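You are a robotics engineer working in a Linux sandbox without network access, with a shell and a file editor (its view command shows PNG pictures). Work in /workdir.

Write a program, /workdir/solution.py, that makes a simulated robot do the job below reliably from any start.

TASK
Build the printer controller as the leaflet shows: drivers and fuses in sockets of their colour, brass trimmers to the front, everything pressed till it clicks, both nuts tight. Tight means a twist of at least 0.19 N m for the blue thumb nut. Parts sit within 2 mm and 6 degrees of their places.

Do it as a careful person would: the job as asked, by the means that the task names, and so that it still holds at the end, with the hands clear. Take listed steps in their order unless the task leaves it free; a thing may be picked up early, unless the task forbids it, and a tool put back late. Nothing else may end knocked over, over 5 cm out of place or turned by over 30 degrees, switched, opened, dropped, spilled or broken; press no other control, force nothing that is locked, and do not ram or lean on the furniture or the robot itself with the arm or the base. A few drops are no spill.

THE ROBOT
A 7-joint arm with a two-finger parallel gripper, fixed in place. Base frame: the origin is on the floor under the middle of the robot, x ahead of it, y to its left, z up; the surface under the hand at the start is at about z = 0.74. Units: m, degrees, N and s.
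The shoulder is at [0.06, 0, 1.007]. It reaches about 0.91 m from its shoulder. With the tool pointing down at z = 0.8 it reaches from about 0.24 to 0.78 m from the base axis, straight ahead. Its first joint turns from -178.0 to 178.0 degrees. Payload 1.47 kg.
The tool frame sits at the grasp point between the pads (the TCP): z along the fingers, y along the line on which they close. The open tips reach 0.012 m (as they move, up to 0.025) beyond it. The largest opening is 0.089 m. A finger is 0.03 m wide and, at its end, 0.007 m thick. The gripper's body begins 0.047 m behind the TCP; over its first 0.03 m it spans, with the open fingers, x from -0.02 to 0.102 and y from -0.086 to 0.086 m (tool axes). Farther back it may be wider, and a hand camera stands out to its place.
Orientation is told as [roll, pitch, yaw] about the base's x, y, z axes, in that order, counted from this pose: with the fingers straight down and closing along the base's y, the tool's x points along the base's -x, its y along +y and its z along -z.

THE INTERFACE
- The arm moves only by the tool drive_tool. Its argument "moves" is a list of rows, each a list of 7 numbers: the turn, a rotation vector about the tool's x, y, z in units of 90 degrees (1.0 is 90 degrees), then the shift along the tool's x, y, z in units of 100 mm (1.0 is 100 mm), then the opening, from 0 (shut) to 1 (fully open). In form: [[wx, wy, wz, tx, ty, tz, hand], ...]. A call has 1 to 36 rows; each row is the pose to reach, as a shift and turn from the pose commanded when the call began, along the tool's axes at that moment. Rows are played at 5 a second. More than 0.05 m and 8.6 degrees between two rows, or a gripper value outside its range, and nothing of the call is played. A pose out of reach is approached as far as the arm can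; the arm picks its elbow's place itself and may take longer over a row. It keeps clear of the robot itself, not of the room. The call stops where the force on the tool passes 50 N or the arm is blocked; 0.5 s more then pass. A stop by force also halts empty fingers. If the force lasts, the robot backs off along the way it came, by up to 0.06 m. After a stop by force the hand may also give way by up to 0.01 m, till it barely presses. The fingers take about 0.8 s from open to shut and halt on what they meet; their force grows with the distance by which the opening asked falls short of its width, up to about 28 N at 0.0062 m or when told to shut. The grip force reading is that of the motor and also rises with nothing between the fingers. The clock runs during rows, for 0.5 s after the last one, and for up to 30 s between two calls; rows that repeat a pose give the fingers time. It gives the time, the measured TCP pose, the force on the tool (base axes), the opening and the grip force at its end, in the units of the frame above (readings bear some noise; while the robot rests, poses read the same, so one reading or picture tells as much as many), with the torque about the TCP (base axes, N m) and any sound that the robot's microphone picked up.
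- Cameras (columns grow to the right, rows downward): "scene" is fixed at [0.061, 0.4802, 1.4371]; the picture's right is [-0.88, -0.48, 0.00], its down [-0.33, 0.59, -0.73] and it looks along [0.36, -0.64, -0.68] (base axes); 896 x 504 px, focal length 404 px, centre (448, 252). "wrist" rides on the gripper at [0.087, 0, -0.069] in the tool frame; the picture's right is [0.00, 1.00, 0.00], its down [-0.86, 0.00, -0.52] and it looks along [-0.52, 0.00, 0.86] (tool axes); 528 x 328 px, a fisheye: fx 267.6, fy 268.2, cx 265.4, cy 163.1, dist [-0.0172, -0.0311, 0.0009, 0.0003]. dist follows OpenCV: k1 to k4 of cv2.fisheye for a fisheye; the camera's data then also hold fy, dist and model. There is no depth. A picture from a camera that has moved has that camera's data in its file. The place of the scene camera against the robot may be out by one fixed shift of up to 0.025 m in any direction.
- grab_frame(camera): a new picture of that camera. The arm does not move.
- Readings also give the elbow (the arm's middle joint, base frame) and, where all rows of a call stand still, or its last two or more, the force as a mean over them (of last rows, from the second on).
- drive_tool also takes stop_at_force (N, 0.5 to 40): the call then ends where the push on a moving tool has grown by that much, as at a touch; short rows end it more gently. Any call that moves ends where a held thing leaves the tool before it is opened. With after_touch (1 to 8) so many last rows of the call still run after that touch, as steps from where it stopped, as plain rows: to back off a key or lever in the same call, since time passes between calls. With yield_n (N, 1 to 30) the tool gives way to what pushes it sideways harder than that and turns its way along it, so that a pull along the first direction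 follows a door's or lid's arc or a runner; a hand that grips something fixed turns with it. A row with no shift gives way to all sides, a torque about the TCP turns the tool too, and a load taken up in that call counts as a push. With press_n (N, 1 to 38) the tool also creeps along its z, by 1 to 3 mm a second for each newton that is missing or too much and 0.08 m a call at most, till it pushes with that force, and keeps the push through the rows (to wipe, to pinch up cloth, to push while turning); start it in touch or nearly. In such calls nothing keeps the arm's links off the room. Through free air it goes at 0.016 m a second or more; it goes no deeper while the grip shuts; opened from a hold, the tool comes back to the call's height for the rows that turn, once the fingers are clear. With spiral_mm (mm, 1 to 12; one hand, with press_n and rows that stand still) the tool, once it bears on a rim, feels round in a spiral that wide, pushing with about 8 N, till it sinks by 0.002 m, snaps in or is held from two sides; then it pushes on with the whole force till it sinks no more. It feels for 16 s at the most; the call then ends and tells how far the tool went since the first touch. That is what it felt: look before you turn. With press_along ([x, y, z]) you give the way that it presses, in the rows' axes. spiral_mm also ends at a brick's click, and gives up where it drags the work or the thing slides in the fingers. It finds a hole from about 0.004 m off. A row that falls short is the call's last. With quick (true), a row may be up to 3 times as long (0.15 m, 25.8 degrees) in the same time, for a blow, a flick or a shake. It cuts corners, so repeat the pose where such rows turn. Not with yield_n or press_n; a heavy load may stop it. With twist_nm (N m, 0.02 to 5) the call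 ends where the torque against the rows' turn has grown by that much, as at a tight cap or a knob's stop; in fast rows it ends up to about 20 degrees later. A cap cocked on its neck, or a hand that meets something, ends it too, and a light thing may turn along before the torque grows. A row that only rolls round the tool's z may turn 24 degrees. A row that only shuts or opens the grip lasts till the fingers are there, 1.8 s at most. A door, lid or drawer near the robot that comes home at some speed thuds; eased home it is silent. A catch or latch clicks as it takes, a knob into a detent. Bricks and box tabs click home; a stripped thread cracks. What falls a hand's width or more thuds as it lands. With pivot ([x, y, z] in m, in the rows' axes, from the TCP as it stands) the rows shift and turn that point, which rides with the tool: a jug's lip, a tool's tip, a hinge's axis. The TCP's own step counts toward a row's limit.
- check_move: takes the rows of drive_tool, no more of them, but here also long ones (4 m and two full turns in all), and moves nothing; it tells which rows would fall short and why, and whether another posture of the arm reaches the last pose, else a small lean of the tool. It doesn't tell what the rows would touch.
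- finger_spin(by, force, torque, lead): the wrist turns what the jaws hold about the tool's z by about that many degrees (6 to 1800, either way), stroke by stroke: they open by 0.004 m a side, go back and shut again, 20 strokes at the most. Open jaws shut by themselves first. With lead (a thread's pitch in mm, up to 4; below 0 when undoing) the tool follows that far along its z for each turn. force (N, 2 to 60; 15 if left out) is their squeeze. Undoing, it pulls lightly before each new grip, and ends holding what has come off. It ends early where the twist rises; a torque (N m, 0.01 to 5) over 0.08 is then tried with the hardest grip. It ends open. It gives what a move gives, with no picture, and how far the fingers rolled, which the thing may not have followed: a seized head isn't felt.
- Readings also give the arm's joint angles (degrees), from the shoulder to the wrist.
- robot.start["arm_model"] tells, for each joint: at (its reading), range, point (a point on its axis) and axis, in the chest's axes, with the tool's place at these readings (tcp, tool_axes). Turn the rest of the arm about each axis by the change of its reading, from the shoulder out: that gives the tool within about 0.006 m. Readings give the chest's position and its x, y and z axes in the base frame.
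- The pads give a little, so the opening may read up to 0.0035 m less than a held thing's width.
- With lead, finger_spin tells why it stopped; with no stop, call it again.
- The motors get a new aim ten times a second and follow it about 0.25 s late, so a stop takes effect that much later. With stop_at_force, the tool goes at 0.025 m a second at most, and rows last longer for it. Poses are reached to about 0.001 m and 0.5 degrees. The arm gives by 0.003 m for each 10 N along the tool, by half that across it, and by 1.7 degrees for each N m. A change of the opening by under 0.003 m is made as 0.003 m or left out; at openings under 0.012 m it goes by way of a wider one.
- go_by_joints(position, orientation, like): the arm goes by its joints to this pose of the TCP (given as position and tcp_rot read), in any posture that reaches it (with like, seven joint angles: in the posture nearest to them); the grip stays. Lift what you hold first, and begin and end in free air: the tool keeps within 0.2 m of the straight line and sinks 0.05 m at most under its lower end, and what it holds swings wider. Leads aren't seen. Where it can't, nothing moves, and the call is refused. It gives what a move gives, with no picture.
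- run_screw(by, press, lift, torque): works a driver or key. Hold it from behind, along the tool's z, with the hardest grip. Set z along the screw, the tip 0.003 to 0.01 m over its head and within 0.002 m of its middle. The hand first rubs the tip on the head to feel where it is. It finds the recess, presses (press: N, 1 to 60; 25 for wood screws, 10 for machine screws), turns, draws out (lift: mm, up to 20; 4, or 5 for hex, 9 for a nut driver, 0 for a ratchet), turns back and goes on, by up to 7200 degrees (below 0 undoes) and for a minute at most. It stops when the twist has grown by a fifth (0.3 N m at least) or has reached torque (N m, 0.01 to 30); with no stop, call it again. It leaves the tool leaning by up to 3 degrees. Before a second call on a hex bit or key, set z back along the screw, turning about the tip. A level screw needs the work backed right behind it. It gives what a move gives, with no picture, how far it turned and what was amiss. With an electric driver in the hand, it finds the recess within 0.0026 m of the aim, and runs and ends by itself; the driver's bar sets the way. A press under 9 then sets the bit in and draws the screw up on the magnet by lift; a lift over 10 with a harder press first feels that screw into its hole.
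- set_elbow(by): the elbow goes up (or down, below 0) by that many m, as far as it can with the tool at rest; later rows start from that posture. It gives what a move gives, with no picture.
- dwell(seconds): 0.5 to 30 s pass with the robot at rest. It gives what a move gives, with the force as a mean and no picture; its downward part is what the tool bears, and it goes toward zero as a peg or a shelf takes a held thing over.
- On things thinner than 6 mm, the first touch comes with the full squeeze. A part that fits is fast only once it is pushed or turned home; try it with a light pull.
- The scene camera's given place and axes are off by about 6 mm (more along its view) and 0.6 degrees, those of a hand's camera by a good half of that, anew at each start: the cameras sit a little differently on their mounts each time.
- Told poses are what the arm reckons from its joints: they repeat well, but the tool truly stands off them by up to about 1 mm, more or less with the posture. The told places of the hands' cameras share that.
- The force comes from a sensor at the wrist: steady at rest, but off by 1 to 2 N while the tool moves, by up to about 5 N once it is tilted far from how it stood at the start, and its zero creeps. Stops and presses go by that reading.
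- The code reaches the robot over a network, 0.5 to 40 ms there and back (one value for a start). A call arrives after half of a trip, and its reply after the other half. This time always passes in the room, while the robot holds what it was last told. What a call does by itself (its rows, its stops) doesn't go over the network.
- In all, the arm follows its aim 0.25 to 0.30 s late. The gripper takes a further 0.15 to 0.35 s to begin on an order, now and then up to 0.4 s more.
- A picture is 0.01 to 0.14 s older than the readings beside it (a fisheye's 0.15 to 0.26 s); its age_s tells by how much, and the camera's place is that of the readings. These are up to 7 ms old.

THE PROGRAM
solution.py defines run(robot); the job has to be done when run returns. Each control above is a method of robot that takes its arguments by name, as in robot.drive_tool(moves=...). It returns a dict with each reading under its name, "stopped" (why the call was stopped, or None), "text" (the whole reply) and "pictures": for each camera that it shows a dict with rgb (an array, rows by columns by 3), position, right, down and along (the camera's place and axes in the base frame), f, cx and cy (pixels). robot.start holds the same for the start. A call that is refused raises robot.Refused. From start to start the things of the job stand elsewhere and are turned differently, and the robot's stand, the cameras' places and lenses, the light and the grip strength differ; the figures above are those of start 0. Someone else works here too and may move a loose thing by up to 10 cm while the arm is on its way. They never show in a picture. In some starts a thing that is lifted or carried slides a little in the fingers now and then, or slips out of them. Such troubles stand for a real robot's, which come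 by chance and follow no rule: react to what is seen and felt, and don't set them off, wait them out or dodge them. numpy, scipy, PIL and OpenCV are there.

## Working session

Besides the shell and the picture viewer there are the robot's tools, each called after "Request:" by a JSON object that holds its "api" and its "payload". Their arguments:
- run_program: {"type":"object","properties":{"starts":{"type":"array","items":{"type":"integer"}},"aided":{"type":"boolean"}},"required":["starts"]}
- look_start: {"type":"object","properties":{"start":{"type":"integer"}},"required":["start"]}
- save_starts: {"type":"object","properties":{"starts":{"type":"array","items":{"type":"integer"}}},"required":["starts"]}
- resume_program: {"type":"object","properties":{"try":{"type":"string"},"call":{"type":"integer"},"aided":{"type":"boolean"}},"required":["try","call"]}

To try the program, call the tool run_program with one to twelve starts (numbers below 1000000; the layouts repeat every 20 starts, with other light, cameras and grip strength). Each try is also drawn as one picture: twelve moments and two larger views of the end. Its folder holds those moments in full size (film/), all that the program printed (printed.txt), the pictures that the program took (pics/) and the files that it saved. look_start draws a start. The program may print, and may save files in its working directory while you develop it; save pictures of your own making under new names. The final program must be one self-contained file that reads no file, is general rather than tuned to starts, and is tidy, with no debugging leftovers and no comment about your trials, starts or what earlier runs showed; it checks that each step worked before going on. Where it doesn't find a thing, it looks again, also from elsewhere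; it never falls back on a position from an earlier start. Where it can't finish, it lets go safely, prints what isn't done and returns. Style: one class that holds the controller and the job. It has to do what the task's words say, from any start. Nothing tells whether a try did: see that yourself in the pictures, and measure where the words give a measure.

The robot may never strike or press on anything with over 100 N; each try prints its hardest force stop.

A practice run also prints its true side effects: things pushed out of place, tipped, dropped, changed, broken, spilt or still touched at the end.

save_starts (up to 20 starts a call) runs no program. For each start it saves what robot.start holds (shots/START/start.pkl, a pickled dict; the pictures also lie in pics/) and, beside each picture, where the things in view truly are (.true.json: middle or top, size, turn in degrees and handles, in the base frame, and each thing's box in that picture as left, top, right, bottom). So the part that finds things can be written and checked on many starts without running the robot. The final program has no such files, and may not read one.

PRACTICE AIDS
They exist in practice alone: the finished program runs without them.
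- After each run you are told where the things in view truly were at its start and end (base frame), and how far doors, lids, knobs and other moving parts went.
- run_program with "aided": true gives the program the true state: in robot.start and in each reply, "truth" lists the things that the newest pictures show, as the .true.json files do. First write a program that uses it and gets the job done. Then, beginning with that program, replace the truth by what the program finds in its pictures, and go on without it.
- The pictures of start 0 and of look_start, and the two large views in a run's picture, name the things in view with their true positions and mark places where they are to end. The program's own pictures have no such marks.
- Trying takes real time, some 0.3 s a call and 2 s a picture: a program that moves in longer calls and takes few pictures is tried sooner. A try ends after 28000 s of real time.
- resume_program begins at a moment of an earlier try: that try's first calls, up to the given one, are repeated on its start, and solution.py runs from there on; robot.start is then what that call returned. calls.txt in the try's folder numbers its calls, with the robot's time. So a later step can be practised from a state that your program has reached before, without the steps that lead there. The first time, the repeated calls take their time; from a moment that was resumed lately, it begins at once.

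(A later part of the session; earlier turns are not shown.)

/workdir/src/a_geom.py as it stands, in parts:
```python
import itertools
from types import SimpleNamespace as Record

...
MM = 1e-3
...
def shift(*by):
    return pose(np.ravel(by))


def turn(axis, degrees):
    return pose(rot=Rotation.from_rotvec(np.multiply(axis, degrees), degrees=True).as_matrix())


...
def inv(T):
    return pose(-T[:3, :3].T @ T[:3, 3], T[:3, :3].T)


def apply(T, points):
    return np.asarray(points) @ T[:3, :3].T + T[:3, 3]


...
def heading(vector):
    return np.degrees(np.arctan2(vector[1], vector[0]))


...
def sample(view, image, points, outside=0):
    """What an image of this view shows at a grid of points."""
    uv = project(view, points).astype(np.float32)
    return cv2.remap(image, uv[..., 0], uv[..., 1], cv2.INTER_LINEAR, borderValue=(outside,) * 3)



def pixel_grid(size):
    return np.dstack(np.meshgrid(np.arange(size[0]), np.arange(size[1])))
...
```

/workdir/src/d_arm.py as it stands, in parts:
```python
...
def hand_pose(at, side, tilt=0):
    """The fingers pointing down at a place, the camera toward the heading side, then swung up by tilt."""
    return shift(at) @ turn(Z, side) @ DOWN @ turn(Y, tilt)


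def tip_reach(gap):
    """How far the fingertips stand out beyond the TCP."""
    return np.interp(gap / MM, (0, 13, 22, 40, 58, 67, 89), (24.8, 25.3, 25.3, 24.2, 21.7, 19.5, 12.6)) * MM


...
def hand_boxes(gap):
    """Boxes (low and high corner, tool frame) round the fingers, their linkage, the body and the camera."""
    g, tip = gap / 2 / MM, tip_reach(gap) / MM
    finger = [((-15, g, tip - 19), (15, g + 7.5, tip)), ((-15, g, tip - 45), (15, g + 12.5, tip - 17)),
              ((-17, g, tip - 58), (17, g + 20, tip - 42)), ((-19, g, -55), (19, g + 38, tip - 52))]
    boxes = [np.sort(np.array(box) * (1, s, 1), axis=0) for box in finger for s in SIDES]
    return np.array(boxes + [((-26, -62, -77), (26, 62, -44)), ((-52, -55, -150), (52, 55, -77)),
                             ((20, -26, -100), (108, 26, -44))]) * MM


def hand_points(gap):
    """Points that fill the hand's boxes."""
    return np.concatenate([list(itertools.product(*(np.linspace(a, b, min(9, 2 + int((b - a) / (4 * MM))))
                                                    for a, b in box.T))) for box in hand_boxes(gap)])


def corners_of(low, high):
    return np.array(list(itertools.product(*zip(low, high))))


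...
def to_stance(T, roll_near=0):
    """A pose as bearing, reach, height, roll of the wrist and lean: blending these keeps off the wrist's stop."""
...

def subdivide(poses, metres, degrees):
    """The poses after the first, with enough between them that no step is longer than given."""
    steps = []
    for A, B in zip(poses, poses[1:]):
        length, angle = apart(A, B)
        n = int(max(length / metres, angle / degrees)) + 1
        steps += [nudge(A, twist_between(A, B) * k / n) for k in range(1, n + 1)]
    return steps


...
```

View /workdir/v/a.png

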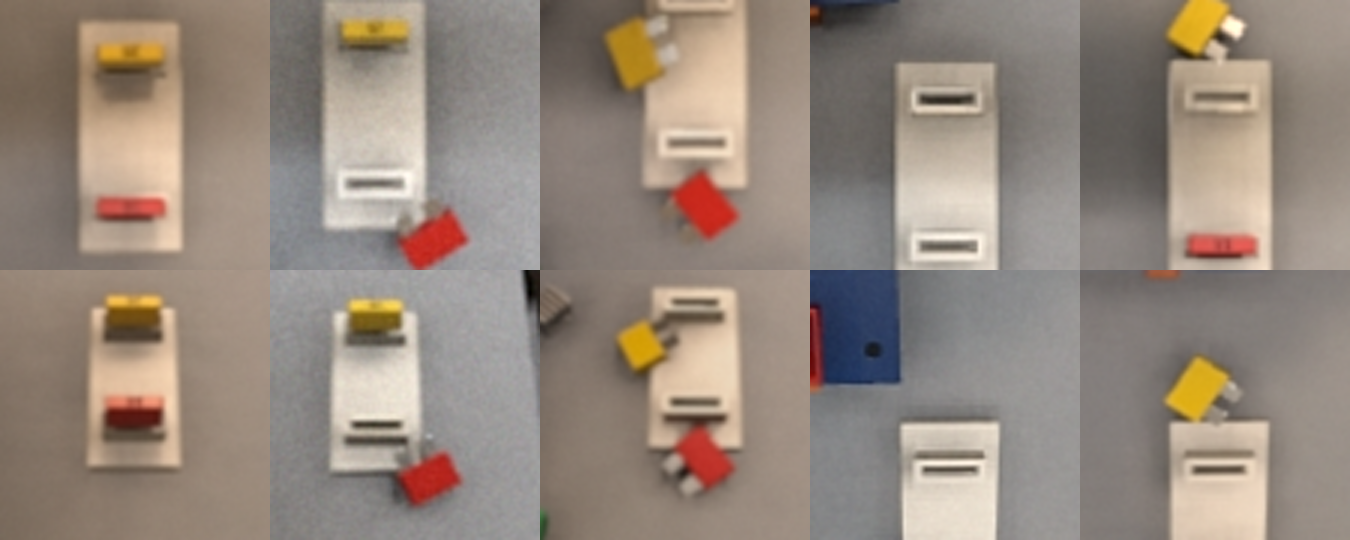

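```bash
cd /workdir && python3 - <<'E'
import re
s=open('src/d_arm.py').read()
old=s[s.index('def hand_points(gap):'):s.index('def corners_of')]
new='''@functools.lru_cache
def hand_points(gap):
    """Points that fill the hand's boxes, and the volume (cubic mm) that each stands for."""
    points, volumes = [], []
    for low, high in hand_boxes(gap):
        counts = np.clip(np.round((high - low) / (3 * MM)), 2, 8).astype(int)
        points += itertools.product(*map(np.linspace, low, high, counts))
        volumes += [np.prod((high - low) / MM / counts)] * np.prod(counts)
    return np.array(points), np.array(volumes)


'''
s=s.replace(old,new)
s=s.replace('''                             ((20, -26, -100), (108, 26, -44))]) * MM''','''                             ((20, -26, -100), (108, 26, -44)), ((-48, -48, -340), (48, 48, -150))]) * MM''')
s=s.replace('their linkage, the body and the camera.','their linkage, the body, camera and wrist.')
s=s.replace('''def subdivide(''','''def roll_of(T):
    return abs(to_stance(T)[3])


def subdivide(''')
s+='''

# ---------------------------------------------------------------- ways to take hold

SLANT = 60


def upright(T):
    return T[2, 2] > 0.85


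def footing(part, T):
    """The level frame under the middle of a part, along its most level edges, and the part's size in it."""
    F = turn(Z, heading(T[:3, np.argmin(np.abs(T[2, :3]))]))
    points = apply(inv(F) @ T, part.model.points)
    low, high = points.min(0), points.max(0)
    return F @ shift(*(low + high)[:2] / 2, low[2]), high - low


def top_grips(part, T):
    """Grips from above. Only the plain ones, centred and straight, leave room to fit the part."""
    F, size = footing(part, T)
    tips = part.tips if upright(T) else 1.2 * MM
    for side in range(0, 360, min(90, part.period)):
        width = size[1] if side % 180 == 0 else size[0]
        for offset, lean, play in itertools.product((0, -8, 8), (0, -12, 12, -22, 22), (10, 5)):
            if width < 70 * MM and (lean == 0 or part.tips > 0):
                height = max(tips, 1.2 * MM + 15 * MM * np.sin(np.radians(abs(lean)))) if lean else tips
                tool = F @ hand_pose(height * Z, side, lean) @ shift(offset * MM, 0, -tip_reach(width))
                yield Record(tool=tool, width=width, gap=width + play * MM, slanted=False,
                             plain=lean == 0 and (offset == 0 or part.tips < 0),
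                             cost=8 * abs(offset) + 6 * abs(lean) + 15 * (10 - play))


def slanted_grips(part, T):
    """Grips on a lying part from which a quarter turn of the hand brings its top up, or nearer to that."""
    F, size = footing(part, T)
    for side in range(0, 360, 90):
        ahead = F @ turn(Z, side)
        length, width = size[:2] if side % 180 == 0 else size[1::-1]
        if ahead[:3, 0] @ T[:3, 2] < -0.9 or T[2, 2] < -0.9:
            corner = (length / 2 - min(part.shank, length - 2 * MM), 0, 0.6 * MM)
            tool = ahead @ hand_pose(corner, 0, SLANT) @ shift(15 * MM, 0, -tip_reach(width))
            yield Record(tool=tool, width=width, gap=width + 10 * MM, slanted=True, plain=False, cost=0)
'''
open('src/d_arm.py','w').write(s)
s=open('src/a_geom.py').read()
s=s.replace('import itertools\n','import functools\nimport itertools\n').replace('outside,) * 3)\n\n\n\n','outside,) * 3)\n\n\n')
open('src/a_geom.py','w').write(s)
E
cat runs/007_start0/solution.py | tail -60 | cut -c1-220; cat runs/008_start0/printed.txt | cut -c1-200 | head -70
```

```text
import numpy as np, pickle, time
from scipy.spatial.transform import Rotation as Rot
R0=np.diag([-1.,1,-1])
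def rpy(r,p,y): return Rot.from_euler('xyz',[r,p,y],degrees=True).as_matrix()@R0
def Ry(a): return Rot.from_euler('y',a,degrees=True).as_matrix()
class B:
    def __init__(s,robot):
        s.r=robot; s.take(robot.start); s.hand=1.0; s.shots=[]; s.cp=s.p.copy(); s.cR=s.R.copy(); s.v=False
    def take(s,o):
        s.o=o; s.p=np.array(o['position']); s.R=rpy(*o['tcp_rot']); return o
    def sync(s): s.cp=s.p.copy(); s.cR=s.R.copy()
    def rows(s,p,R,hand,step=0.04,ang=8):
        d=s.cR.T@(np.array(p)-s.cp); w=Rot.from_matrix(s.cR.T@R).as_rotvec(degrees=True)
        n=max(1,int(np.ceil(max(np.linalg.norm(d)/step,np.linalg.norm(w)/ang))))
        return [[*(w*k/n/90),*(d*k/n*10),hand] for k in range(1,n+1)]
    def go(s,p=None,R=None,hand=None,step=0.04,hold=0,v=False,**kw):
        R=s.cR if R is None else R
        p=s.cp if p is None else p
        if hand is not None: s.hand=hand
        rows=s.rows(p,R,s.hand,step); rows+=[rows[-1]]*hold
        o=s.take(s.r.drive_tool(moves=[[float(x) for x in r] for r in rows],**kw))
        s.cp=np.array(p,float); s.cR=R
        if o['stopped'] or kw.get('press_n') or np.linalg.norm(s.p-s.cp)>0.006: 
            s.sync(); v=True
        if s.v or v: s.show(p)
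        return o
    def show(s,tag=''):
        o=s.o; extra=[l for l in o['text'].split('\n') if l.split(':')[0] not in ('clock','position','tcp_rot','ft_force','torque','finger_gap','grasp_force','joint angles','elbow','chest position','chest axes',"joints a
        print(np.round(tag,4) if not isinstance(tag,str) else tag,'->',o['position'],o['tcp_rot'],'F',o['ft_force'],'T',o['torque'],'gap',o['finger_gap'],o['grasp_force'],'t',o['clock'],*extra)
    def snap(s,name,cam='wrist',**kw):
        s.take(s.r.dwell(seconds=0.8))
        o=s.r.grab_frame(camera=cam)
        s.shots.append(dict(name=name,pic=dict(o['pictures'][cam]),p=s.p,R=s.R,gap=s.o['finger_gap'],q=s.o['joint angles'],**kw))
        return o
    def save(s):
        pickle.dump(s.shots,open('shots.pkl','wb'))
def tip(g): return 0.012+0.013*np.sqrt(max(0,1-(g/0.0888)**2))
def run(robot):
    b=B(robot)
    b.go([0.36,-0.09,0.85],rpy(0,0,-90))
    for h in (0,0.15,0.25,0.45,0.65,0.75,1.0):
        b.go([0.365,-0.075,0.772],rpy(0,0,-180),h,hold=4)
        b.go([0.365,-0.075,0.745],step=0.001*1.0,stop_at_force=2) if False else b.go([0.365,-0.075,0.74+tip(h*.0888)+.004])
        b.go(b.cp-[0,0,0.008],step=0.0005,stop_at_force=2)
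        b.take(robot.dwell(seconds=0.5)); b.show('rest')
        b.go(b.cp+[0,0,0.01])
    # board
    b.go([0.365,-0.075,0.85]); R=rpy(0,0,-88.2)
    b.go([0.2793,0.102,0.85],R,0.8); z=0.748+tip(0.058)
    b.go([0.2793,0.102,z],hold=2); b.go(hand=0.55,hold=6,v=True); b.snap('grip')
    b.go([0.2793,0.102,0.85],v=True); b.snap('held')
    b.go([0.4237,-0.02465,0.85],rpy(0,0,-90)); b.go([0.4237,-0.02465,z+0.012],hold=2,v=True); b.snap('over')
    b.go([0.4237,-0.02465,z-0.006],step=0.001,stop_at_force=3)
    b.take(robot.dwell(seconds=0.5)); b.show('rest'); b.snap('touch')
    b.go(hold=8,press_n=12); b.snap('pressed')
    b.go(hold=8,press_n=25); b.snap('pressed')
    b.go(b.cp+[0,0,0.005],hand=0.8,hold=4,v=True) if False else b.go(hand=0.8,hold=4,v=True)
    b.go([0.4237,-0.02465,0.85]); b.snap('board')
    b.save()
fine [[0.1, -0.2, -0.1], [0.1, -0.2, -0.1], [0.0, -0.2, -0.1], [-0.2, -0.3, 0.8]] [-0.6  0.5 -0.2]
grip [336.5, -143.4, 772.4] [0.2, -0.1, -100.1] F [0.2, 0.1, -0.3] gap 0.0205 27.7
rim z 792.9000000000001 seat 786.9000000000001
fine [[0.2, -0.2, 0.3], [0.2, -0.2, 0.2], [0.1, -0.1, 0.1]] [ 0.1 -0.1  0.1]
fine [[0.1, -0.2, -0.3], [0.1, -0.3, 0.8], [0.2, -0.5, -0.2], [-0.3, 0.3, 0.0]] [0.  0.  0.1]
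touch 0 0 [437.7, -59.3, 788.9] [-0.2, 0.0, -90.0] F [0.3, 0.3, 0.4] gap 0.0205 28.0 STOP
   5N [437.9, -59.3, 788.8] [-0.1, 0.1, -90.0] F [0.1, 1.4, 5.6] gap 0.0205 28.2
fine [[0.4, 0.2, 1.1], [0.5, -0.2, 0.2], [-0.3, -0.6, 0.3], [-0.1, 1.1, 0.2]] [-0.4 -0.2  0.3]
touch 0 1 [437.5, -58.3, 792.3] [0.0, 0.0, -89.9] F [0.1, -0.6, -0.4] gap 0.0205 27.8 STOP
   5N [437.3, -58.3, 788.7] [0.1, -0.2, -89.9] F [-0.9, -2.5, 6.2] gap 0.0205 27.7
fine [[-0.8, -0.6, 1.4], [0.8, -0.1, 0.3], [0.1, -0.4, 0.4], [-0.4, 0.1, 0.4]] [ 0.3  0.7 -0.5]
touch 0 1.6 [437.2, -58.5, 790.5] [0.1, -0.1, -89.9] F [0.6, -0.9, -0.7] gap 0.0205 28.5 STOP
   5N [437.3, -58.4, 788.7] [0.1, -0.1, -89.9] F [-0.8, -2.1, 5.9] gap 0.0205 27.3
fine [[0.2, -0.8, 1.5], [0.3, 0.0, 0.3], [0.4, -0.1, -0.4], [-0.3, -0.4, 0.5]] [ 0.3  0.7 -0.7]
touch 0 -1 [437.6, -60.7, 793.6] [-0.1, 0.3, -89.9] F [0.2, 0.0, -0.4] gap 0.0205 27.9 STOP
   5N [438.1, -60.7, 793.6] [-0.1, 0.2, -89.9] F [-1.1, 0.3, 3.2] gap 0.0205 28.0
fine [[0.9, -0.6, 1.3], [0.5, 0.4, 0.4], [-0.5, -0.3, 0.2], [-0.7, 0.6, -0.7]] [ 0.8 -0.3  0.9]
touch 0 -1.6 [436.6, -60.5, 793.5] [-0.1, 0.3, -90.4] F [0.6, 0.0, 0.1] gap 0.0205 28.4 STOP
   5N [437.3, -60.9, 793.4] [-0.1, 0.1, -90.5] F [-0.7, -1.0, 5.3] gap 0.0205 28.0
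touch 1 0 [437.9, -58.7, 791.3] [-0.1, 0.3, -89.9] F [0.3, -0.2, -0.7] gap 0.0205 27.7 STOP
   5N [438.0, -58.6, 788.8] [-0.1, -0.1, -90.0] F [-1.5, -0.1, 3.7] gap 0.0205 28.2
touch 1.8 0 [438.4, -59.1, 792.8] [0.0, -0.1, -90.0] F [0.3, 0.0, -0.3] gap 0.0205 28.5 STOP
   5N [438.1, -59.0, 788.9] [-0.2, 0.0, -89.9] F [-2.9, 1.6, 4.1] gap 0.0205 28.5
touch -1 0 [437.0, -59.0, 791.4] [0.0, -0.2, -90.0] F [1.1, 0.0, -0.3] gap 0.0205 27.8 STOP
   5N [437.1, -58.9, 788.8] [0.1, -0.1, -89.9] F [1.0, 1.3, 5.6] gap 0.0205 27.6
touch -1.8 0 [435.8, -59.4, 793.7] [0.0, -0.1, -89.9] F [0.4, -0.1, -0.2] gap 0.0205 27.9 STOP
   5N [437.1, -59.2, 791.0] [0.4, -0.1, -90.0] F [4.7, 1.3, 1.6] gap 0.0205 28.5
fine [[1.2, 0.7, 1.3], [0.0, -0.4, 0.4], [-0.1, -0.3, 0.3], [0.8, 0.3, -0.5]] [-0.2 -0.4  0.4]
touch 0 0 [437.9, -59.1, 788.8] [0.0, 0.1, -90.0] F [0.4, -0.1, 0.2] gap 0.0205 28.0 STOP
   5N [437.9, -58.9, 788.7] [0.1, -0.4, -90.0] F [-0.8, -0.1, 3.6] gap 0.0205 28.1
8N [438.0, -59.1, 788.7] [-0.3, 0.0, -90.0] F [-3.2, -0.3, 9.4] gap 0.0205 27.9
12N [437.9, -59.1, 788.7] [-0.2, 0.1, -89.9] F [-2.8, 0.6, 12.1] gap 0.0205 27.8
16N [438.0, -59.2, 788.5] [-0.2, 0.0, -89.9] F [-4.3, 0.4, 15.4] gap 0.0205 27.8
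20N [437.5, -59.0, 787.6] [-0.2, 0.0, -89.8] F [-6.8, 0.6, 19.9] gap 0.0205 28.3 heard: snap
after [437.5, -59.0, 787.6] [-0.2, 0.0, -89.8] F [-6.8, 0.4, 19.8] gap 0.0205 28.0
 [436.6, -58.9, 811.3] [0.2, 0.1, -90.3] F [0.2, -0.1, -0.8] gap 0.0257 0.0
grip [364.5, 45.7, 767.8] [0.1, 0.0, -71.3] F [0.4, -0.4, -0.3] gap 0.0132 28.2
seat 794.3
touch [439.5, -59.4, 795.6] [-0.2, -0.1, -89.9] F [0.5, -0.3, 0.0] gap 0.0132 27.8 STOP
4N [439.6, -59.1, 795.5] [-0.2, -0.1, -89.9] F [-0.5, -0.2, 2.9] gap 0.0132 28.4
8N [440.4, -59.1, 795.5] [-0.2, -0.1, -89.8] F [-2.0, 0.8, 8.5] gap 0.0132 27.5
12N [439.9, -58.7, 794.2] [-0.4, -0.2, -89.8] F [-5.1, -0.3, 13.0] gap 0.0132 27.5 heard: snap
0.39 0.0125 20 every row is in reach
0.39 0.0125 27 every row is in reach
0.39 0.0125 35 every row is in reach
0.39 -0.0625 20 every row is in reach
0.39 -0.0625 27 every row is in reach
0.39 -0.0625 35 every row is in reach
0.405 0.0125 20 every row is in reach
0.405 0.0125 27 every row is in reach
0.405 0.0125 35 every row is in reach
0.405 -0.0625 20 every row is in reach
0.405 -0.0625 27 every row is in reach
0.405 -0.0625 35 every row is in reach
0.45 0.0125 20 every row is in reach
0.45 0.0125 27 every row is in reach
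0.45 0.0125 35 every row is in reach
0.45 -0.0625 20 every row is in reach
0.45 -0.0625 27 every row is in reach
0.45 -0.0625 35 every row is in reach
```

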